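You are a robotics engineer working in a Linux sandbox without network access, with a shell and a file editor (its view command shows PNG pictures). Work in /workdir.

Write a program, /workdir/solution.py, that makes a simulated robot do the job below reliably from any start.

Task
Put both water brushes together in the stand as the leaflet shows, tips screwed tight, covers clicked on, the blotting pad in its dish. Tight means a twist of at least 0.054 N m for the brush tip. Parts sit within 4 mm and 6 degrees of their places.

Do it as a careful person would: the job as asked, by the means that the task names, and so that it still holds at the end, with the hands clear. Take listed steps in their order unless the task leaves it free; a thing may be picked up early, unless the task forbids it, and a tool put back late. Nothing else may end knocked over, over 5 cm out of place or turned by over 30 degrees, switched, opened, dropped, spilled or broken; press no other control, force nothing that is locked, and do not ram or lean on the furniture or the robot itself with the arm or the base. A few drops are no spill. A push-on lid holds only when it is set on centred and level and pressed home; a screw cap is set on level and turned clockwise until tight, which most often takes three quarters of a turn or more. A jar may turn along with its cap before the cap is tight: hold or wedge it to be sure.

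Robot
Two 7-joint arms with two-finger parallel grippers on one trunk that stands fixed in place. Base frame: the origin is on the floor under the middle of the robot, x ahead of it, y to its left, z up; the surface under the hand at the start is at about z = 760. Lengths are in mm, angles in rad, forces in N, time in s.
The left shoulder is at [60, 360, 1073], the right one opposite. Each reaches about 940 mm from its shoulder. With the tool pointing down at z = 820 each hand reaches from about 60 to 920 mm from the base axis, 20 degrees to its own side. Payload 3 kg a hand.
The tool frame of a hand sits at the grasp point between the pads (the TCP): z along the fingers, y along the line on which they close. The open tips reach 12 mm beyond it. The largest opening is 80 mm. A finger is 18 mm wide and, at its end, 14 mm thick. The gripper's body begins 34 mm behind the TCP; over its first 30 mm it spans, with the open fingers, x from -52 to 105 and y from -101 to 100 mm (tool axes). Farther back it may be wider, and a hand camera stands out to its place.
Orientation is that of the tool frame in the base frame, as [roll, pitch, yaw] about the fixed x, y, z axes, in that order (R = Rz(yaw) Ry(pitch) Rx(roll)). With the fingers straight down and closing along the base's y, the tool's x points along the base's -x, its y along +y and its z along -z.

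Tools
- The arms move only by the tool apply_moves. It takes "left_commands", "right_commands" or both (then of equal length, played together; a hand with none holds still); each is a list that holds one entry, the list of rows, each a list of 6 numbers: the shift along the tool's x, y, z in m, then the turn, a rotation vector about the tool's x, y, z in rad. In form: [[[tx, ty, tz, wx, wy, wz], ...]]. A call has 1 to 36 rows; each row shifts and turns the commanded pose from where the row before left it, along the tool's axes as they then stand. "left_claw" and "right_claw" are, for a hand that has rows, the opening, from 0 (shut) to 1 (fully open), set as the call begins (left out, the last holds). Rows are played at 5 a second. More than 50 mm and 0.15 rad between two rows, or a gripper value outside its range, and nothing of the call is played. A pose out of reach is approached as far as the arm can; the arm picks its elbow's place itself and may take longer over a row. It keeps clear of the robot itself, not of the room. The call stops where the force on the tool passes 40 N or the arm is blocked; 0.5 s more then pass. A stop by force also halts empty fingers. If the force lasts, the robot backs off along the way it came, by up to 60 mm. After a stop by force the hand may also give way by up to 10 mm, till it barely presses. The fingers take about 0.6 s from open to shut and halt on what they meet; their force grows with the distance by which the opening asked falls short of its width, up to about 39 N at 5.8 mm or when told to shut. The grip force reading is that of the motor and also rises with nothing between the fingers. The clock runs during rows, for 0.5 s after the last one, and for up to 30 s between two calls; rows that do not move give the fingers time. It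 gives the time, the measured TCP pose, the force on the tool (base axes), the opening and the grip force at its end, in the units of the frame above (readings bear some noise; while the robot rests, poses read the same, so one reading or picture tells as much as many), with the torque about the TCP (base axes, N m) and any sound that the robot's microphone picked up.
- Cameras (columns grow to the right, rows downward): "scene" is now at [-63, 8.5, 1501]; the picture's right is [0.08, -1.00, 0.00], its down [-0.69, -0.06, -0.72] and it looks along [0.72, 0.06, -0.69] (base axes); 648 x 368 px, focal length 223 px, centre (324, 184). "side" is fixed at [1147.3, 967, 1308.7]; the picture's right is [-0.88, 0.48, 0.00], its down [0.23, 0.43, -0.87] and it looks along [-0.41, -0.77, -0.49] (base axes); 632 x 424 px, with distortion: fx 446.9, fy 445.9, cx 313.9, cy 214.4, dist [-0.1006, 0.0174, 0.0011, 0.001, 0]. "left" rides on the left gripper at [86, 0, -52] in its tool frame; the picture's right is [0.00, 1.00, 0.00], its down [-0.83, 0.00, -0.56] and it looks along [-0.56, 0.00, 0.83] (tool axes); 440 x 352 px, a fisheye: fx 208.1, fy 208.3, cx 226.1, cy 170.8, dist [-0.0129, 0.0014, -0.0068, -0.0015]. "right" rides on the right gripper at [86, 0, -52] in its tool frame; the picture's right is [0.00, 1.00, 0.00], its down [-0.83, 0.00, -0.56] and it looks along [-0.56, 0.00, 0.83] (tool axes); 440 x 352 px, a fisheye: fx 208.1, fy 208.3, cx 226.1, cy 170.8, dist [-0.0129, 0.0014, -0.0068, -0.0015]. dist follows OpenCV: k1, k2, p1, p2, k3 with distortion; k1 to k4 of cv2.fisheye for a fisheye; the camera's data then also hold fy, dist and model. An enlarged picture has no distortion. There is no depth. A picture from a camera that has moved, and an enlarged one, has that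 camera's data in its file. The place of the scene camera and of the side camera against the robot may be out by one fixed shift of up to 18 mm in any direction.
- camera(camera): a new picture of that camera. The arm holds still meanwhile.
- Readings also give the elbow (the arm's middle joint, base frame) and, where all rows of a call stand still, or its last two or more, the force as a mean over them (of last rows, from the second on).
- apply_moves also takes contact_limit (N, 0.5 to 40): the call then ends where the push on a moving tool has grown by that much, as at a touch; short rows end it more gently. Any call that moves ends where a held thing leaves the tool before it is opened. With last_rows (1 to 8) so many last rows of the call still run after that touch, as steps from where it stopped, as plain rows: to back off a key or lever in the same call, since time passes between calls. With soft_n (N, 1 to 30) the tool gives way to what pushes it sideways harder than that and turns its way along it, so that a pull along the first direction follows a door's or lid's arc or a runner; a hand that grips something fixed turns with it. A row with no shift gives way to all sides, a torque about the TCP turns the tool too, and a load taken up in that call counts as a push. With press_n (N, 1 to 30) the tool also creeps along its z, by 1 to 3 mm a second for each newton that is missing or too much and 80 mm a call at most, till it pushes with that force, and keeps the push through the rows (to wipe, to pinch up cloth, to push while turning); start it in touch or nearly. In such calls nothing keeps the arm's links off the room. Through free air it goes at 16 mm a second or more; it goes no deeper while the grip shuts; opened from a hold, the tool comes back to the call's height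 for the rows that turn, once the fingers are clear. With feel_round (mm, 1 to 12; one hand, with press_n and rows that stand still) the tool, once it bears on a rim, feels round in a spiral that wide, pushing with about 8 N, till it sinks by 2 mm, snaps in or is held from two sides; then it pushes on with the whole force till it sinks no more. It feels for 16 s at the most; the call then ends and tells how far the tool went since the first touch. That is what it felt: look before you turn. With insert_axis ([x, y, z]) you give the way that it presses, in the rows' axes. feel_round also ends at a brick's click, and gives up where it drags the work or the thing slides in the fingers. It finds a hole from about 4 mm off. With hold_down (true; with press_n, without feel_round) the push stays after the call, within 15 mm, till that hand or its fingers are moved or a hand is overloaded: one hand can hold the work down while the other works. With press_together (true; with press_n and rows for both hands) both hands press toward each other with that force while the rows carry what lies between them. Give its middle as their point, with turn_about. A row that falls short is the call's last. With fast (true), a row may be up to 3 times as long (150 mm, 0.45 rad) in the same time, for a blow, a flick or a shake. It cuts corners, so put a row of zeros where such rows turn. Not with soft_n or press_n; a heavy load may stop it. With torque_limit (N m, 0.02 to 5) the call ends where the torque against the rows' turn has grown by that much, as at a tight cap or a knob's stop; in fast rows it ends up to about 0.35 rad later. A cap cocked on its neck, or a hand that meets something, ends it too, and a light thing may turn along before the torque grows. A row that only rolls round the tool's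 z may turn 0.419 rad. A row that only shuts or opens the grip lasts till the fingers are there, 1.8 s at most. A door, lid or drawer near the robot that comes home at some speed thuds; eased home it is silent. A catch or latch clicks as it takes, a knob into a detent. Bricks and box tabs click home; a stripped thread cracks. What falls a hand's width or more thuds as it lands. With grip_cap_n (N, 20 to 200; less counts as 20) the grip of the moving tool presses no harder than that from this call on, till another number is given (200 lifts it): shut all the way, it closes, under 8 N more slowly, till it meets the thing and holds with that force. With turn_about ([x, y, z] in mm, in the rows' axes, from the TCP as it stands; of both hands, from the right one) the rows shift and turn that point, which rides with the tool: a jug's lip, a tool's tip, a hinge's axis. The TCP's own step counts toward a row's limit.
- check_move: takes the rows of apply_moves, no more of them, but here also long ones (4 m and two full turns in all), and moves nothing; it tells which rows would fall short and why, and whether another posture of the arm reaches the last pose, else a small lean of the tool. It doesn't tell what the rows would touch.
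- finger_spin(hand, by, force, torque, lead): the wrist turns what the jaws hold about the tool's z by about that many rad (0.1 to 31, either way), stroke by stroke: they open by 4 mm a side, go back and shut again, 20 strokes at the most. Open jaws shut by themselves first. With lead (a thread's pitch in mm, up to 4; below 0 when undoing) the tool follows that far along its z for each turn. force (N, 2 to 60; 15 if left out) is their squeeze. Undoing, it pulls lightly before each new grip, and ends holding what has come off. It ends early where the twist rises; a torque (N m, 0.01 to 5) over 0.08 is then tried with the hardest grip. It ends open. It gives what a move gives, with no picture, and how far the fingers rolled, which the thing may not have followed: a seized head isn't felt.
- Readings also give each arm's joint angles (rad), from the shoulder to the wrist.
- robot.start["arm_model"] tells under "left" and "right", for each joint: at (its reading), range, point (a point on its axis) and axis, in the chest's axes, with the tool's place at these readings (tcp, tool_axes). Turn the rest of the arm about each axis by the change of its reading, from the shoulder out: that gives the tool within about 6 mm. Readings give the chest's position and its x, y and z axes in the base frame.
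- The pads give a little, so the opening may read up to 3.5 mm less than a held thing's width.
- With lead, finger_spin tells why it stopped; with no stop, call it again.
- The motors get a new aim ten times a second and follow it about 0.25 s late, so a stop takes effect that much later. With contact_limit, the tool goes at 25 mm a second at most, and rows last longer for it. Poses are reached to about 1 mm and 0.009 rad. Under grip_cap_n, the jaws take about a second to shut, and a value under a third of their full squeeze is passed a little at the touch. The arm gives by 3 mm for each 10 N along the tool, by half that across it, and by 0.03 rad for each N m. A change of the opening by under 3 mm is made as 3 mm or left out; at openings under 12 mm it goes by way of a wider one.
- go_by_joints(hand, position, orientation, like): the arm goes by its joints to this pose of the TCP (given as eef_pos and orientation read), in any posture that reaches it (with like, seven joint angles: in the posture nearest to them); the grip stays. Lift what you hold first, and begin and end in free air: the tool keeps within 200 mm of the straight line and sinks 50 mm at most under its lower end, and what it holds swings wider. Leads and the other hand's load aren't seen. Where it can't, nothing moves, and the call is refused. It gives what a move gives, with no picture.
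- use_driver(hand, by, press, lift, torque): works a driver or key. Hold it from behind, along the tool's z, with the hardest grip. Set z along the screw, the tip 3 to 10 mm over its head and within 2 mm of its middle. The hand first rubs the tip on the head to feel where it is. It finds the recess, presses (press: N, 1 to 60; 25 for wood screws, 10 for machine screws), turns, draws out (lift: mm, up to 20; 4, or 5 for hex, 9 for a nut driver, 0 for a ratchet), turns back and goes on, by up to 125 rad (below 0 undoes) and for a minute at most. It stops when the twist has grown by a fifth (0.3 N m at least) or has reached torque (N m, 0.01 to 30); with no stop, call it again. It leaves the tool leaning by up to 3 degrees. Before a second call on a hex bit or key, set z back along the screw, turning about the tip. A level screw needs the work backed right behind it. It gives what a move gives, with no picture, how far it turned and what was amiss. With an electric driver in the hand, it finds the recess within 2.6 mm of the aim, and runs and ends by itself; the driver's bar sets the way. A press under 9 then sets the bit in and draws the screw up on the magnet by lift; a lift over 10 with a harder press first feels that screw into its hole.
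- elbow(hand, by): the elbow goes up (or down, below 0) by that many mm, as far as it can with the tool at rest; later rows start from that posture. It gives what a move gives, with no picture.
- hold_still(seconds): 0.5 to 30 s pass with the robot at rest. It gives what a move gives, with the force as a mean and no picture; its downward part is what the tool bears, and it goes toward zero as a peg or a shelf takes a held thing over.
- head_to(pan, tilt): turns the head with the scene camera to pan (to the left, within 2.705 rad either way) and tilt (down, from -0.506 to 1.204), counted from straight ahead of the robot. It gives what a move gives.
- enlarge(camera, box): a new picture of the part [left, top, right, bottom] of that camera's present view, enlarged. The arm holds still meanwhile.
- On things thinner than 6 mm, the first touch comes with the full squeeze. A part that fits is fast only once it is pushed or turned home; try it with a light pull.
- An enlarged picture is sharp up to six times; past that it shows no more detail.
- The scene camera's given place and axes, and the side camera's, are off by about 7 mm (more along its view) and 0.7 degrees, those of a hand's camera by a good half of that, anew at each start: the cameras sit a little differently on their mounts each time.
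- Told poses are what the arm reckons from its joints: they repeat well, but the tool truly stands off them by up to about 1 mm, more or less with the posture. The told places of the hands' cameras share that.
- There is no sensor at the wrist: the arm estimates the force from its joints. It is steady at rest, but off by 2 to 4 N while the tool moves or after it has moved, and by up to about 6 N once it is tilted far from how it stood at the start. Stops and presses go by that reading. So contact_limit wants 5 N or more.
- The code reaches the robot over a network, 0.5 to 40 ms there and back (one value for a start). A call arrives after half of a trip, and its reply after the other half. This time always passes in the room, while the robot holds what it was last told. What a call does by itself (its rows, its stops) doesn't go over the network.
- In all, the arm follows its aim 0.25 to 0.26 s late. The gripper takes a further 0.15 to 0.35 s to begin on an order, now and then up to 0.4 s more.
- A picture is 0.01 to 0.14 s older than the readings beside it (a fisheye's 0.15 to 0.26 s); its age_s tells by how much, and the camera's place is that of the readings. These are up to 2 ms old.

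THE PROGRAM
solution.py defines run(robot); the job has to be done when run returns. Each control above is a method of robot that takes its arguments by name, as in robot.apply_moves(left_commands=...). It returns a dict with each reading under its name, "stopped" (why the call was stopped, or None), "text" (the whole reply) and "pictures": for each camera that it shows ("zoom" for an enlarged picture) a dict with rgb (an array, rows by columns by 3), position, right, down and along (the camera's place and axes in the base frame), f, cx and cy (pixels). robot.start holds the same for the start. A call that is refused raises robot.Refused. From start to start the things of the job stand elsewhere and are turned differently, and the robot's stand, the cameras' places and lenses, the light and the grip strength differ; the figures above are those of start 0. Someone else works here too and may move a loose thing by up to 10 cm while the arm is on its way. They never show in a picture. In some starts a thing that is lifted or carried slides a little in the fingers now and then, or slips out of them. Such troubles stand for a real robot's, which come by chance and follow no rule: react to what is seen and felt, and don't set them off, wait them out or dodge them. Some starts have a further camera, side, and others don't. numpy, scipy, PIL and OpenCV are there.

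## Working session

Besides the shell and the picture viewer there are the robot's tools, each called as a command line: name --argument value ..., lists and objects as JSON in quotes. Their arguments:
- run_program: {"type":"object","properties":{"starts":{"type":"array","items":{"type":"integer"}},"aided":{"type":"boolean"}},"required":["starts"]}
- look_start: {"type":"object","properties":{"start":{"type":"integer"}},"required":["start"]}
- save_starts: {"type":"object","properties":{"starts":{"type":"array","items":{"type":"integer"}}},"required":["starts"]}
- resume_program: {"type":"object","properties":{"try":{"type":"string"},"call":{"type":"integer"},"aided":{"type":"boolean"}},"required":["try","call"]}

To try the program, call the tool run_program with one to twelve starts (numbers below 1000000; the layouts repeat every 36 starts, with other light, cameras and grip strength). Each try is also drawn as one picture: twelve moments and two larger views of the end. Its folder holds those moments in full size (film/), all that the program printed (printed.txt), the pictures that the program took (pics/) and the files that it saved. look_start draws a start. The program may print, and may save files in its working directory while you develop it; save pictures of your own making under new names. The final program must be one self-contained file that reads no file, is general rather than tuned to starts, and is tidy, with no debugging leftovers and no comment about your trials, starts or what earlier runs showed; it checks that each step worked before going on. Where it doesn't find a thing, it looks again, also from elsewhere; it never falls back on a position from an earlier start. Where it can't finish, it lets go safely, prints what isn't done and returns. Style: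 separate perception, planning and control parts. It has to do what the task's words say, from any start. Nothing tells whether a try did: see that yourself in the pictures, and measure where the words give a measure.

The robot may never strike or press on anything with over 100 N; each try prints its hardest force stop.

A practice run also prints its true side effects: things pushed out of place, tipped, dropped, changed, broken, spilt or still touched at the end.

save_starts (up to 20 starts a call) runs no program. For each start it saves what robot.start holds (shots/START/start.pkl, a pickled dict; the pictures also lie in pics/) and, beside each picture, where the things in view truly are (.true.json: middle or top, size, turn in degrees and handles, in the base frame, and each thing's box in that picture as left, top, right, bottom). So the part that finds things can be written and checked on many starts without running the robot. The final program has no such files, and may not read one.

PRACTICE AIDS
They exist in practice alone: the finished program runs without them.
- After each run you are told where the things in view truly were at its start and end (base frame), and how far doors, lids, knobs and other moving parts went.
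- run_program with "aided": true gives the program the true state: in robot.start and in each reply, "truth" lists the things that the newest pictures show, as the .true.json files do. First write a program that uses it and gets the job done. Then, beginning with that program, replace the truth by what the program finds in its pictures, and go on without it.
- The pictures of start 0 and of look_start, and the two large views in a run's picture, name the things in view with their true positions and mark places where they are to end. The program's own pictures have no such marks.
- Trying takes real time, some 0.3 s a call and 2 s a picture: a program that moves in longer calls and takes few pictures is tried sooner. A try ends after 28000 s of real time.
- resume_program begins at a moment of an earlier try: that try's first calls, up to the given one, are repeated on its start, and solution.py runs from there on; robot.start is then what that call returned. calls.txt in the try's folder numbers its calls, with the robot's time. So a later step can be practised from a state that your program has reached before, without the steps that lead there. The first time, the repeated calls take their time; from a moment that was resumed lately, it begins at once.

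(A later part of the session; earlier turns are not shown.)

```bash
cd /workdir; cat > dev/brief.sh <<'EOF'
# usage: brief.sh run [from]
grep -v -e measure_lying -e ' stand ' -e 'spot missing \[\]' -e 'post_watcher' -e 'let_go' -e 'fit take' -e 'spin $' -e 'spin  $' -e 'STOP finger_spin' -e 'misplaced.*\[\]' -e reach_over /workdir/runs/$1*/printed.txt | tail -n +${2:-1} | cut -c1-${3:-190}
EOF
sh dev/brief.sh 027
```

```text
[48 55s] calibrate left [ 1.13 -2.62  3.72] [ 0.24  0.09 -0.31] [1.01 0.99 1.  ] 
[90 104s] calibrate right [ 2.82  1.17 -5.52] [-0.45 -0.05 -0.15] [0.99 1.   1.02] 
[140 171s] choose_grasp magenta pad left seating=True off [ 0.    1.25 26.11] toolz [-0.   -0.21 -0.98] open 54 cost 1.0 q [ 0.55  0.86 -0.39  1.53  0.59  0.61 -0.64] 
[154 193s] take magenta pad left w 39.4 F 22.4 
[172 211s]  fit look_in_hand magenta pad [730.8  -21.75 818.17] hd -81 tilt 3.1 sup 0.66 cov 0.90 d [0.   0.74 1.04] [-0.58  3.08 -0.06]  true [-0.8  -1.25 -0.17] yaw 0.0 tilt 1
[177 214s]  fit look_in_hand magenta pad [730.32 -22.49 817.36] hd -108 tilt 0.1 sup 0.65 cov 0.90 d [ 0.46 -0.32 -0.15] [ 0.02 -0.24  0.19]  true [-0.32 -0.51 -0.36] yaw 0.0 tilt 1
[183 224s] lower True left [-0.1  -0.23  0.57] F [ 0.8 -0.4  0.9] q [ 0.56  1.   -0.1   1.26  0.44  0.79 -1.36] 
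[187 229s]  fit misplaced magenta pad [731.11 -23.13 784.37] hd -35 tilt 0.6 sup 1.00 cov 0.77 d [ 0.69 -0.33 -0.62] [0.37 0.53 1.19]  true [-1.11 -0.87  0.63] yaw 0.0 tilt 0
[214 265s] choose_grasp blue barrel left seating=True off [ 1.94 -0.   50.48] toolz [-0.97 -0.   -0.24] open 27 cost 0.2 q [ 0.67  0.87 -0.57  1.56  0.86  0.93 -1.86] 
[227 286s] take blue barrel left w 16.3 F 38.9 
[250 312s]  fit look_in_hand blue barrel [730.44  80.83 869.12] hd 72 tilt 0.2 sup 0.77 cov 0.72 d [-0.19 -0.02  0.03] [ 0.03 -0.07 -0.  ]  true [-0.44 -0.83 -0.12] yaw 90.0 tilt 0
[256 323s] lower True left [0.49 0.07 0.53] F [-0.1  0.6  0.3] q [ 0.9   0.86 -0.47  1.78 -2.4   0.68 -0.08] 
[260 328s]  fit misplaced blue barrel [730.84  80.67 821.99] hd -155 tilt 1.2 sup 1.00 cov 0.53 d [0.58 0.61 0.5 ] [ 0.52 -1.11  0.  ]  true [-0.84 -0.67 -0.99] yaw 90.0 tilt 0
[260 328s] misplaced right ['blue barrel'] 
[268 337s]  fit misplaced blue barrel [731.39  81.35 823.08] hd 180 tilt 2.7 sup 0.94 cov 0.79 d [1.   0.14 1.59] [-0.03 -2.71  0.01]  true [-1.39 -1.35 -2.08] yaw 90.0 tilt 0
[310 387s] choose_grasp orange barrel right seating=True off [ 1.94  0.   50.48] toolz [-0.97  0.   -0.24] open 27 cost 0.2 q [ 0.28  0.82  0.02  1.49  0.32  0.82 -1.5 ] 
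[321 405s] take orange barrel right w 16.3 F 38.7 
[345 430s]  fit look_in_hand orange barrel [730.46  29.45 868.67] hd 54 tilt 0.3 sup 0.73 cov 0.89 d [-0.31 -0.16 -0.96] [ 0.11 -0.18 -0.  ]  true [-0.46 -0.45  0.33] yaw 92.0 tilt 0
[351 441s] lower True left [ 0.18 -0.07 -0.31] F [-0.8  3.   4.6] q [ 0.52  0.9   0.12  1.6  -2.31  0.88 -0.55] 
[355 446s]  fit misplaced orange barrel [730.5   30.11 822.36] hd 60 tilt 1.6 sup 0.99 cov 0.73 d [ 0.07 -0.9   0.87] [-1.41  0.81  0.  ]  true [-0.5  -0.11 -1.36] yaw 91.0 tilt 0
[385 483s] choose_grasp blue tip none 
[385 483s] choose_grasp blue tip right seating=False off [ 7.82  3.96 13.65] toolz [-0.82 -0.42 -0.38] open 43 cost 10.7 q [ 0.22  0.56 -0.04  2.02  1.27  0.8   0.8 ] 
[406 516s] take blue tip right w 14.7 F 38.7 
[411 522s] STOP go_by_joints stopped (right hand): the held thing left the tool; the commanded pose is now the measured one
Setback: the right arm was stopped: stopped (right hand): the held thing left the tool; the commanded pose is now the measured one.
[433 550s] choose_grasp blue tip right seating=True off [ 6.95 -0.04 10.85] toolz [-0.99  0.01 -0.12] open 26 cost 1.2 q [ 0.28  0.66  0.05  1.71 -0.07  1.07 -3.21] 
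[442 566s] take blue tip right w 15.2 F 39.3 
[457 583s]  fit measure_seat blue barrel [732.09  79.81 821.49] hd 50 tilt 0.1 sup 0.81 cov 0.90 d [ 1.92 -0.11 -0.  ] [-0.07  0.06  1.35]  true [-1.09  0.19 -0.49] yaw 90.0 tilt 0
[459 584s]  fit measure_seat blue barrel [731.26  80.3  821.49] hd 86 tilt 0.4 sup 0.88 cov 0.84 d [ 1.07  0.62 -0.  ] [-0.39  0.04  2.93]  true [-0.26 -0.3  -0.49] yaw 90.0 tilt 0
[464 589s]  fit look_in_hand blue tip [731.58  79.78 919.56] hd -96 tilt 0.7 sup 0.78 cov 0.77 d [0.19 0.02 0.02] [-0.76  0.22  0.  ]  true [-0.58  0.22  0.44] yaw -163.0 tilt 1
[470 598s] lower True left [-0.54  0.06  0.06] F [0.1 3.7 4.3] q [ 0.69  0.88  0.01  1.54 -2.21  0.93 -0.58] 
[474 603s]  fit misplaced blue tip [730.95  80.08 892.58] hd 6 tilt 0.4 sup 0.95 cov 0.80 d [ 0.46 -1.01 -0.41] [-0.04  0.43 -0.  ]  true [ 0.05 -0.08  0.42] yaw -163.0 tilt 0
[490 626s]  fit see_seated blue tip [730.79  79.97 892.11] hd -84 tilt 0.6 sup 0.97 cov 0.83 d [ 0.57  0.13 -0.88] [0.56 0.06 0.  ]  true [0.21 0.03 0.89] yaw -163.0 tilt 0
[493 661s] spin (6.283, False) [730.9  80.3 889.6] F [0.9 0.6 0.2] q7 -1.124 
[494 691s] spin (6.283, False) [730.9  80.2 888.4] F [-1.4  0.6 -3.7] q7 -1.101 
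[495 721s] spin (6.283, False) [731.   80.3 887.3] F [-0.8 -1.3 -2.3] q7 -1.086 
[496 733s] spin (0.035, True) [730.9  79.8 887.4] F [-0.9 -0.3 -1.2] q7 -1.285 
[497 733s] spin [([731.0, 80.0, 821.0], 88.0), ([731.0, 30.0, 821.0], 92.0), ([731.0, 27.0, 783.0], -90.0)] 
[498 745s] spin (0.157, True) [730.1  79.2 887.5] F [-0.4 -1.4 -0.8] q7 -1.51 
[499 745s] spin [([731.0, 80.0, 821.0], 87.0), ([731.0, 30.0, 821.0], 91.0), ([731.0, 27.0, 783.0], -90.0)] 
[504 752s] screw blue tip [([731.0, 80.0, 821.0], 93.0), ([731.0, 30.0, 821.0], 91.0), ([731.0, 27.0, 783.0], -90.0)] 
[529 782s] choose_grasp orange tip right seating=True off [ 5.46 -0.01  9.33] toolz [-0.99  0.    0.12] open 26 cost 1.6 q [ 0.3   1.04 -0.04  1.05  0.04  1.19 -3.15] 
[539 798s] take orange tip right w 15.2 F 39.2 
[554 815s]  fit measure_seat orange barrel [732.31  29.98 821.49] hd -55 tilt 0.1 sup 0.95 cov 0.55 d [ 2.   -0.05 -0.  ] [ 0.07  0.05 -3.31]  true [-1.31  0.02 -0.49] yaw 91.0 tilt 0
[556 816s]  fit measure_seat orange barrel [731.49  30.51 821.49] hd -8 tilt 0.2 sup 0.92 cov 0.96 d [ 1.29  0.52 -0.  ] [0.04 0.2  4.38]  true [-0.49 -0.51 -0.49] yaw 91.0 tilt 0
[562 822s]  fit look_in_hand orange tip [733.77  30.55 918.7 ] hd 2 tilt 0.4 sup 0.80 cov 0.88 d [-0.94 -0.4  -0.16] [ 0.07 -0.35 -0.  ]  true [-0.77 -0.55  0.3 ] yaw 169.0 tilt 0
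[568 831s] lower True left [ 0.18  0.22 -0.15] F [-2.8  1.8  7.1] q [ 0.64  0.89  0.03  1.68 -2.46  1.27 -0.37] 
[572 836s]  fit misplaced orange tip [731.82  31.45 893.57] hd 138 tilt 0.5 sup 0.97 cov 0.94 d [0.47 0.19 0.58] [-0.33 -0.36 -0.  ]  true [ 0.18 -1.45 -0.57] yaw 169.0 tilt 0
[588 861s]  fit see_seated orange tip [732.3   30.96 893.11] hd 28 tilt 0.0 sup 0.90 cov 0.91 d [1.95 0.98 0.12] [-0.01  0.02  0.  ]  true [-0.3  -0.96 -0.11] yaw 169.0 tilt 0
[594 899s] spin (6.283, False) [731.9  32.3 889.2] F [-1.9 -0.2  1.1] q7 -1.058 
[595 928s] spin (6.283, False) [731.3  32.  888.5] F [ 0.1 -0.9 -0.7] q7 -1.03 
[596 958s] spin (6.283, False) [729.9  32.7 888.2] F [-2.5 -0.7  0.5] q7 -1.018 
[597 974s] spin (1.344, True) [730.5  33.1 888.4] F [ 0.  -0.7 -1. ] q7 -1.468 
[598 974s] spin [([731.0, 80.0, 821.0], 93.0), ([731.0, 31.0, 821.0], 87.0), ([731.0, 27.0, 783.0], -90.0)] 
[599 980s] spin (0.716, False) [731.1  32.7 889.8] F [ 0.6 -2.   0.5] q7 -2.241 
[600 992s] spin (0.209, True) [730.9  31.7 889.9] F [-0.1  1.5  0.4] q7 -2.527 
[601 992s] spin [([731.0, 80.0, 821.0], 93.0), ([731.0, 30.0, 821.0], 84.0), ([731.0, 27.0, 783.0], -90.0)] 
[602 1004s] spin (0.035, True) [731.   31.8 889.9] F [-1.9 -0.7 -2.4] q7 -2.723 
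[603 1004s] spin [([731.0, 80.0, 821.0], 93.0), ([731.0, 30.0, 821.0], 84.0), ([731.0, 27.0, 783.0], -90.0)] 
[608 1011s] screw orange tip [([731.0, 80.0, 821.0], 93.0), ([731.0, 30.0, 821.0], 90.0), ([731.0, 27.0, 783.0], -90.0)] 
[630 1038s] choose_grasp blue cover none 
[630 1038s] choose_grasp blue cover left seating=False off [ 6.78  0.13 24.26] toolz [-0.97 -0.02  0.25] open 42 cost 7.5 q [ 0.69  0.88 -0.64  1.63  0.55  0.78 -1.8 ] 
[644 1064s] take blue cover left w 14.1 F 38.6 
[653 1090s] lay_down  cpu 12.5
[697 1140s] choose_grasp blue cover left seating=True off [ 6.95  0.26 26.81] toolz [-0.99 -0.04 -0.12] open 32 cost 3.2 q [ 0.37  0.73  0.2   1.67 -0.01  0.72 -1.35] 
[715 1169s] take blue cover left w 13.9 F 38.6 
[729 1186s]  fit measure_seat blue brush [731.46  80.94 845.49] hd 16 tilt 0.5 sup 0.93 cov 0.86 d [ 1.5   1.03 -0.  ] [-0.12  0.45  2.59]  
[731 1187s]  fit measure_seat blue brush [731.4   79.78 845.49] hd 110 tilt 0.2 sup 0.93 cov 0.66 d [ 1.16 -0.1   0.  ] [-0.17 -0.07 -2.09]  
[736 1191s]  fit look_in_hand blue cover [732.26  80.59 963.34] hd 33 tilt 0.4 sup 0.87 cov 0.82 d [-0.53  0.12  0.83] [ 0.25 -0.26  0.  ]  true [-0.26 -0.59 -0.34] yaw 117.0 tilt 0
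[742 1204s] lower True left [1.26 0.12 1.4 ] F [ 0.1 -1.5  3.1] q [ 0.4   0.66  0.16  1.89 -2.28  1.1  -0.52] 
[743 1207s] heard: snap
[743 1207s] press 16 True [726.1  79.3 902.5] F [-0.9 -1.  15.4] 
[747 1213s]  fit misplaced blue cover [731.76  81.9  900.23] hd -94 tilt 2.2 sup 0.98 cov 0.69 d [ 0.28  1.62 -0.77] [ 2.23 -0.18 -0.01]  true [-0.76 -1.9   0.77] yaw 117.0 tilt 0
[774 1245s] choose_grasp orange cover left seating=True off [ 6.95 -0.   26.85] toolz [-0.99  0.   -0.12] open 25 cost 1.0 q [ 0.62  0.73  0.03  1.69  0.03  0.59 -0.32] 
[792 1274s] take orange cover left w 13.9 F 38.5 
[805 1289s]  fit measure_seat orange brush [731.29  30.98 845.49] hd 16 tilt 0.5 sup 0.85 cov 0.96 d [1.19 1.08 0.  ] [-0.13  0.45 -0.16]  
[807 1291s]  fit measure_seat orange brush [731.44  30.18 845.49] hd 173 tilt 0.2 sup 0.91 cov 0.91 d [ 1.01  0.22 -0.  ] [-0.02 -0.16 -3.19]  
[812 1295s]  fit look_in_hand orange cover [732.19  30.92 961.94] hd 103 tilt 0.2 sup 0.77 cov 0.92 d [-0.44  0.17 -0.77] [ 0.16  0.24 -0.  ]  true [-0.19 -0.92  0.06] yaw -165.0 tilt 0
[818 1308s] lower True left [0.75 0.09 0.84] F [-0.3 -1.6  7.9] q [ 0.69  0.67 -0.14  1.83 -2.39  0.88 -0.35] 
[819 1311s] heard: snap
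[819 1311s] press 16 True [726.3  30.8 904.3] F [ 1.1 -0.8 15.1] 
[823 1317s]  fit misplaced orange cover [731.64  29.82 900.51] hd 76 tilt 1.2 sup 0.98 cov 0.90 d [ 0.26 -0.46 -0.48] [-1.2   0.31 -0.  ]  true [0.36 0.18 0.49] yaw -165.0 tilt 0
[830 1325s]  fit misplaced magenta pad [731.86 -22.43 783.72] hd 26 tilt 2.6 sup 0.93 cov 0.82 d [ 0.19 -0.79 -1.27] [-1.15  2.28 -1.14]  true [-0.86 -0.57  1.28] yaw 0.0 tilt 0
[830 1325s]  fit misplaced blue cover [731.38  81.32 901.31] hd 6 tilt 1.9 sup 0.96 cov 0.83 d [-0.02 -0.33  0.32] [-0.18  1.9   0.  ]  true [-0.38 -1.32 -0.31] yaw 117.0 tilt 0
[830 1325s]  fit misplaced orange cover [730.11  31.76 902.36] hd -14 tilt 1.5 sup 0.95 cov 0.97 d [-1.42  0.11  1.37] [0.36 1.45 0.01]  true [ 1.89 -1.76 -1.36] yaw -165.0 tilt 0
Done.
calls 836 cpu 87.225803913
```

```bash
cd /workdir; grep -n -e STOP -e REFUSED runs/027_start0/printed.txt | cut -c1-260; awk '{d=$2-p; p=$2; t[$4]+=d; n[$4]++} END{for(k in t) print k,n[k],t[k]}' runs/027_start0/calls.txt; ls -la --time-style=full-iso runs/027_start0/pics | awk 'NR%12==4{print $7,$9}' | cut -c1-8,19-; nproc; ps aux --sort=-%cpu | head -5 | cut -c1-150
```

```text
75:[411 522s] STOP go_by_joints stopped (right hand): the held thing left the tool; the commanded pose is now the measured one
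102:[496 733s] STOP finger_spin the twist at the wrist rose to the torque asked for
105:[498 745s] STOP finger_spin the twist at the wrist rose to the torque asked for
134:[597 974s] STOP finger_spin the twist at the wrist rose to the torque asked for
137:[599 980s] STOP finger_spin the force on the tool passed its limit at 40 N (the readings are from after the stop); the commanded pose is now the measured one
140:[600 992s] STOP finger_spin the twist at the wrist rose to the torque asked for
143:[602 1004s] STOP finger_spin the twist at the wrist rose to the torque asked for
camera 7 0.3
finger_spin 12 248.4
head_to 12 16.3
apply_moves 149 307.7
go_by_joints 462 655.7
hold_still 98 104.7
enlarge 96 2.4
00:00:00 000_left.json
00:00:00 018_zoom.json
00:00:00 074_zoom.json
00:00:00 129_zoom.json
00:00:00 196_zoom.json
00:00:00 232_zoom.json
00:00:00 284_zoom.json
00:00:00 330_zoom.json
00:00:00 385_zoom.json
00:00:00 444_zoom.json
00:00:00 507_zoom.json
00:00:00 551_left.json
00:00:00 608_zoom.json
00:00:00 654_left.json
00:00:00 688_zoom.json
00:00:00 756_zoom.json
00:00:00 808_zoom.json
00:00:00 869_zoom.json
2
USER       PID %CPU %MEM    VSZ   RSS TTY      STAT START   TIME COMMAND
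root         1  0.1  0.3  64916 13024 ?        S<Ll 10:48   0:50 /process_api --firecracker-init --addr 0.0.0.0:2024 --max-ws-buffer-size 32768 --bloc
root      2558  0.0  0.0      0     0 ?        I    17:57   0:00 [kworker/1:1-events]
root      2734  0.0  0.0      0     0 ?        I    18:10   0:00 [kworker/0:1-virtio_vsock]
```

```bash
cd /workdir && wc -l dev/src/*.py && cat dev/build.sh && cat dev/src/a_*.py dev/src/b_*.py
```

```text
   142 dev/src/a_geometry.py
   237 dev/src/b_models.py
   506 dev/src/c_perception.py
   369 dev/src/d_planning.py
   151 dev/src/e_control.py
   736 dev/src/f_task.py
  2141 total
cd /workdir; cat dev/src/[a-f]_*.py "$@" > solution.py
"""Puts two water brushes together in their stand and the blotting pad in its dish.

Lengths are in mm and angles in rad. A pose is a 4 x 4 matrix in the base frame unless its name
says otherwise. The parts of the file: geometry, models of the things, perception, planning,
control, and the job itself.
"""
import itertools
import math
from dataclasses import dataclass

import cv2
import numpy as np
from scipy.ndimage import map_coordinates
from scipy.optimize import least_squares
from scipy.spatial.transform import Rotation

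# ======================================================================================
# Geometry
# ======================================================================================

X, Y, Z = np.eye(3)
DEG = math.pi / 180


def unit(vector):
    vector = np.asarray(vector, float)
    return vector / np.linalg.norm(vector, axis=-1, keepdims=True)


def turn(vector):
    """The rotation matrix of a rotation vector."""
    return cv2.Rodrigues(np.array(vector, float))[0]


def turn_vector(rotation):
    return Rotation.from_matrix(rotation).as_rotvec()


def pose(position=(0, 0, 0), rotation=np.eye(3)):
    result = np.eye(4)
    result[:3, :3], result[:3, 3] = rotation, position
    return result


def inverse(frame):
    return pose(-frame[:3, 3] @ frame[:3, :3], frame[:3, :3].T)


def transform(frame, points):
    return np.asarray(points, float) @ frame[:3, :3].T + frame[:3, 3]


def shifted(frame, shift):
    """The pose moved along the base axes."""
    return pose(frame[:3, 3] + shift, frame[:3, :3])


def nudged(frame, step, pivot=np.zeros(3)):
    """The pose shifted by step[:3] and turned by step[3:] about a pivot, in its own axes."""
    rotation = turn(step[3:])
    return frame @ pose(step[:3] + pivot - rotation @ pivot, rotation)


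def axes(z, x):
    """The rotation with this z axis whose x axis lies nearest to x."""
    z = unit(z)
    y = unit(np.cross(z, x))
    return np.column_stack([np.cross(y, z), y, z])


def level(heading):
    """The horizontal unit vector of a heading."""
    return np.array([math.cos(heading), math.sin(heading), 0.0])


def heading_of(vector):
    return math.atan2(vector[1], vector[0])


def angle_between(first, second):
    return math.acos(np.clip(unit(first) @ unit(second), -1, 1))


def difference(first, second):
    """The distance and the angle between two poses."""
    return (np.linalg.norm(first[:3, 3] - second[:3, 3]),
            np.linalg.norm(turn_vector(first[:3, :3].T @ second[:3, :3])))


def between(first, second, share):
    rotation = first[:3, :3] @ turn(share * turn_vector(first[:3, :3].T @ second[:3, :3]))
    return pose((1 - share) * first[:3, 3] + share * second[:3, 3], rotation)


def corners(low, high):
    return np.array(list(itertools.product(*zip(low, high))), float)


def box_surface(low, high, spacing):
    """Points spread over the faces of a box."""
    ticks = [np.linspace(a, b, max(2, math.ceil((b - a) / spacing) + 1)) for a, b in zip(low, high)]
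    points = np.array(list(itertools.product(*ticks)))
    return points[(np.isclose(points, low) | np.isclose(points, high)).any(axis=1)]


@dataclass
class Box:
    """A box with rounded edges, given by its middle pose and its half sizes."""
    frame: np.ndarray
    half: np.ndarray
    rounding: float = 0.0

    @classmethod
    def spanning(cls, frame, low, high, rounding=0.0):
        low, high = np.array(low, float), np.array(high, float)
        return cls(frame @ pose((low + high) / 2), (high - low) / 2, rounding)

    def grown(self, margin):
        return Box(self.frame, self.half + margin, self.rounding + margin)

    def distance(self, points):
        """The signed distances of points from the surface."""
        local = (points - self.frame[:3, 3]) @ self.frame[:3, :3]
        beyond = np.abs(local) - self.half + self.rounding
        outside = np.linalg.norm(np.maximum(beyond, 0), axis=-1)
        return outside + np.minimum(beyond.max(axis=-1), 0) - self.rounding

    def hides(self, eye, points):
        """Which points the box hides from an eye."""
        into = inverse(self.frame)
        start = transform(into, eye)
        rays = transform(into, points) - start
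        rays[np.abs(rays) < 1e-9] = 1e-9
        first, second = (-self.half - start) / rays, (self.half - start) / rays
        enter, leave = np.minimum(first, second).max(axis=-1), np.maximum(first, second).min(axis=-1)
        return (enter < leave) & (leave > 0) & (enter < 1)


class Trouble(Exception):
    """A step did not work out."""


# ======================================================================================
# Models of the things and of the hand
# ======================================================================================

TABLE_HEIGHT = 760.0

# The stand's frame lies on its top, midway between the holes; y runs from BROAD to FINE.
STAND_TO_TABLE = 40.0
STAND_TO_BOARD = 34.0
SEAT_DEPTH = 26.0
HOLES = {'blue': 25.0, 'orange': -25.0}
HOLE_HALF = (7.1, 9.2)
DISH, DISH_HALF, DISH_RIM = -78.3, 21.4, -16.0

# Heights over a barrel's foot at which the other parts have their own foot.
TIP_SET_ON, TIP_HOME, COVER_HOME = 90.5, 86.0, 103.0


@dataclass
class Shape:
    """A part as a stack of convex pieces along its z axis, with its foot at the origin."""
    name: str
    pieces: list
    bounds: list
    length: float
    round: bool = False

    @property
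    def middle(self):
        return Z * self.length / 2

    @property
    def hub(self):
        """The middle of the coloured pieces."""
        heights = np.concatenate([vertices[:, 2] for vertices, material in self.pieces if material == 'colour'])
        return Z * (heights.min() + heights.max()) / 2

    def boxes(self, frame):
        return [Box.spanning(frame, (-x, -y, low), (x, y, high), rounding)
                for x, y, low, high, rounding in self.bounds]

    def vertices(self):
        return np.vstack([vertices for vertices, _ in self.pieces])


def section(half_x, half_y, height, squareness=2.0, count=32):
    angles = np.linspace(0, 2 * math.pi, count, endpoint=False)
    ring = np.column_stack([np.cos(angles), np.sin(angles)])
    ring = np.sign(ring) * np.abs(ring) ** (2 / squareness) * (half_x, half_y)
    return np.column_stack([ring, np.full(count, height)])


def turned_piece(material, *profile):
    """A round piece from pairs of height and radius."""
    return np.vstack([section(radius, radius, height) for height, radius in profile]), material


def barrel_body(foot):
    insets = ((foot, 1.0 if foot == 0 else 0), (foot + 1.5, 0), (83.0, 0), (86.0, 1.0))
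    return np.vstack([section(6.55 - inset, 8.55 - inset, height, 3.4) for height, inset in insets]), 'colour'


def pad_body():
    directions = unit([d for d in itertools.product((-1, 0, 1), repeat=3) if any(d)])
    core = corners((-18, -18, 2), (18, 18, 20))
    return np.array([corner + 2 * d for corner in core for d in directions
                     if (d * (corner - 11 * Z) >= 0).all()]), 'colour'


def tip_shape(bristle_radius):
    pieces = [turned_piece('colour', (0, 7.4), (0.8, 8.05), (17.2, 8.0), (17.9, 7.1)),
              turned_piece('colour', (17.9, 5.45), (27.5, 5.45), (31, 3.9)),
              turned_piece('black', (31, 3.85), (43, 0.35 + 0.85 * bristle_radius)),
              turned_piece('white', (43, 0.9 * bristle_radius), (47, bristle_radius), (57, 0.2))]
    return Shape('tip', pieces, [(8, 8, 0, 18.5, 4), (5.4, 5.4, 14, 31, 4), (3.7, 3.7, 28, 57, 3)], 57.0, True)


NECK = turned_piece('grey', (86, 4.85), (93.5, 4.85), (95, 3.8))
PAD = Shape('pad', [pad_body()], [(20, 20, 0, 22, 2)], 22.0)
BARREL = Shape('barrel', [barrel_body(0), NECK], [(6.5, 8.5, 0, 86, 3), (4.8, 4.8, 82, 95, 3)], 95.0)
TIPS = {'blue': tip_shape(1.92), 'orange': tip_shape(2.9)}
COVER = Shape('cover', [turned_piece('colour', (0, 7.55), (45, 7.6), (47.2, 6.8), (48, 5.5))],
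              [(7.5, 7.5, 0, 48, 4)], 48.0, True)


def standing_shape(colour, with_tip):
    """What shows of a barrel in its hole, with or without its tip."""
    body = barrel_body(SEAT_DEPTH - 1)
    if not with_tip:
        return Shape('barrel', [body, NECK], BARREL.bounds, BARREL.length)
    tip = [(vertices + Z * TIP_HOME, material) for vertices, material in TIPS[colour].pieces]
    return Shape('brush', [body, *tip], BARREL.bounds, TIP_HOME + TIPS[colour].length)


@dataclass(eq=False)
class Part:
    """A part of the job. Its pose is sure once it has been looked at closely."""
    shape: Shape
    colour: str
    frame: np.ndarray = None
    sure: bool = False
    seated: bool = False
    fastened: bool = False

    @property
    def kind(self):
        return self.shape.name

    @property
    def name(self):
        return f'{self.colour} {self.kind}'

    @property
    def hub(self):
        return transform(self.frame, self.shape.hub)

    def extent(self, margin):
        """The corners of a box round the part."""
        vertices = self.shape.vertices()
        return transform(self.frame, corners(vertices.min(axis=0) - margin, vertices.max(axis=0) + margin))


def seat_of(part, stand):
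    """The pose in which a part is let go in the stand."""
    if part.kind == 'pad':
        return stand @ pose((0, DISH, -SEAT_DEPTH))
    height = {'barrel': 0.0, 'tip': TIP_SET_ON, 'cover': COVER_HOME}[part.kind]
    return stand @ pose((0, HOLES[part.colour], height - SEAT_DEPTH))


def place_of(part, stand):
    """The pose of a seated part; a tip sinks as it is screwed tight."""
    sunk = TIP_SET_ON - TIP_HOME if part.kind == 'tip' and part.fastened else 0.0
    return shifted(seat_of(part, stand), -Z * sunk)


def symmetries(shape):
    """The moves that leave a shape as it was."""
    count = {'pad': 4, 'barrel': 2}.get(shape.name, 30)
    turns = [pose(rotation=turn(Z * 2 * math.pi * k / count)) for k in range(count)]
    if shape is PAD:
        turns += [nudged(frame, [0, 0, 0, math.pi, 0, 0], shape.middle) for frame in turns]
    return turns


def stand_boxes(stand):
    return [Box.spanning(stand, (-36, -50, -STAND_TO_BOARD), (36, 53, 0)),
            Box.spanning(stand, (-36, -110, -STAND_TO_BOARD), (36, -50, DISH_RIM))]


def labels(stand):
    """The coloured labels before the holes, as parts that are not to be mistaken for others."""
    shape = Shape('label', [(corners((-3, -10, 0), (3, 10, 0.2)), 'colour')], [], 0.2)
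    return [Part(shape, colour, stand @ pose((-15.8, middle, 0))) for colour, middle in HOLES.items()]


def stand_outline():
    """Points on the stand's edges, and the way from white to dark at each."""
    def rectangle(low, high, height, outward, sides=range(4)):
        loop = [(low[0], low[1]), (high[0], low[1]), (high[0], high[1]), (low[0], high[1])]
        for side in sides:
            start, end = (np.array([*loop[k % 4], height]) for k in (side, side + 1))
            for share in np.linspace(0.15, 0.85, 10):
                yield start + share * (end - start), outward * np.cross(unit(end - start), Z)

    edges = [*rectangle((-36, -50), (36, 53), 0, 1), *rectangle((-36, -110), (36, -58), DISH_RIM, 1, (0, 1, 3))]
    for y in HOLES.values():
        edges += rectangle((-HOLE_HALF[0], y - HOLE_HALF[1]), (HOLE_HALF[0], y + HOLE_HALF[1]), 0, -1)
        edges += rectangle((-18.75, y - 10), (-12.8, y + 10), 0, -1)
    return tuple(np.array(column) for column in zip(*edges))


def bench_boxes(board):
    """The table, the mat with its clutter, and the board with its cradles and pegs.

    The board's frame is that of the stand where it is first seen.
    """
    table, top = -STAND_TO_TABLE, -STAND_TO_BOARD
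    spans = [((-195, -1200, table - 50), (700, 900, table)),
             ((-120, -245, table), (60, 195, top)),
             ((91, -288, table), (450, 228, table + 5)),
             ((125, -700, table), (700, 700, table + 30)),
             ((300, -1200, table), (700, 900, table + 250))]
    for side in (-1, 1):
        for along in (116.5, 174.5):
            y = side * along - 25
            spans.append(((-6, y - 5.5, top), (26, y + 5.5, top + 14.5)))
        for along in (124, 180):
            y = side * along - 25
            spans.append(((-80, y - 5, top), (-70, y + 5, top + 14)))
    return [Box.spanning(board, low, high) for low, high in spans]


LEAFLET_WIDTH, LEAFLET_DEPTH, LEAFLET_HEIGHT, LEAFLET_LEAN = 420.0, 193.0, 265.0, 30 * DEG


def leaflet_boxes(corner):
    """The leaning sheet, its foot and its strut; corner is the foot's near right corner."""
    sheet = corner @ pose(rotation=turn(Y * LEAFLET_LEAN))
    slant = LEAFLET_HEIGHT / math.cos(LEAFLET_LEAN)
    return [Box.spanning(sheet, (-8, -6, 0), (8, LEAFLET_WIDTH, slant + 6)),
            Box.spanning(corner, (0, 0, 0), (LEAFLET_DEPTH, LEAFLET_WIDTH, 2)),
            Box.spanning(corner, (60, 90, 0), (LEAFLET_DEPTH, LEAFLET_WIDTH, 190))]


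FULL_OPENING = 80.0
FINGER_REACH = 12.0


def finger_points(opening):
    """Points on both fingers, in the tool frame."""
    pad = box_surface((-9, 0, -8), (9, 14, FINGER_REACH), 4.7)
    link = np.array([(x, y + spread, z) for z, spread in ((-15, 3), (-22, 8), (-29, 14), (-34, 17))
                     for x in (-11, 0, 11) for y in (3, 15)])
    finger = np.vstack([pad, link]) + Y * opening / 2
    return np.vstack([finger, finger * (1, -1, 1)])


HAND_POINTS = np.vstack([box_surface((-24, -101, -44), (24, 101, -34), 13),
                         box_surface((-32, -104, -100), (32, 104, -44), 22),
                         box_surface((-52, -18, -76), (-28, 18, -37), 14),
                         box_surface((70, -18, -76), (106, 18, -41), 12),
                         box_surface((32, -8, -80), (70, 8, -56), 14)])
HAND_CORNERS = np.array([(0, 0, FINGER_REACH), (0, -104, -40), (0, 104, -40), (106, 0, -45)])


def hand_boxes(tool, opening):
    """What the hand hides from its own camera."""
    boxes = [Box.spanning(tool, (-30, -101, -100), (26, 101, -37))]
    for side in (-1, 1):
        finger = tool @ pose(Y * side * opening / 2, turn(Z * math.pi * (side < 0)))
        link = finger @ pose((0, 9, -6), turn(X * 33 * DEG))
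        boxes += [Box.spanning(finger, (-9.5, 0.3, -10), (9.5, 14.5, FINGER_REACH + 0.5)),
                  Box.spanning(link, (-12, -9, -40), (12, 7, 0))]
    return boxes
```

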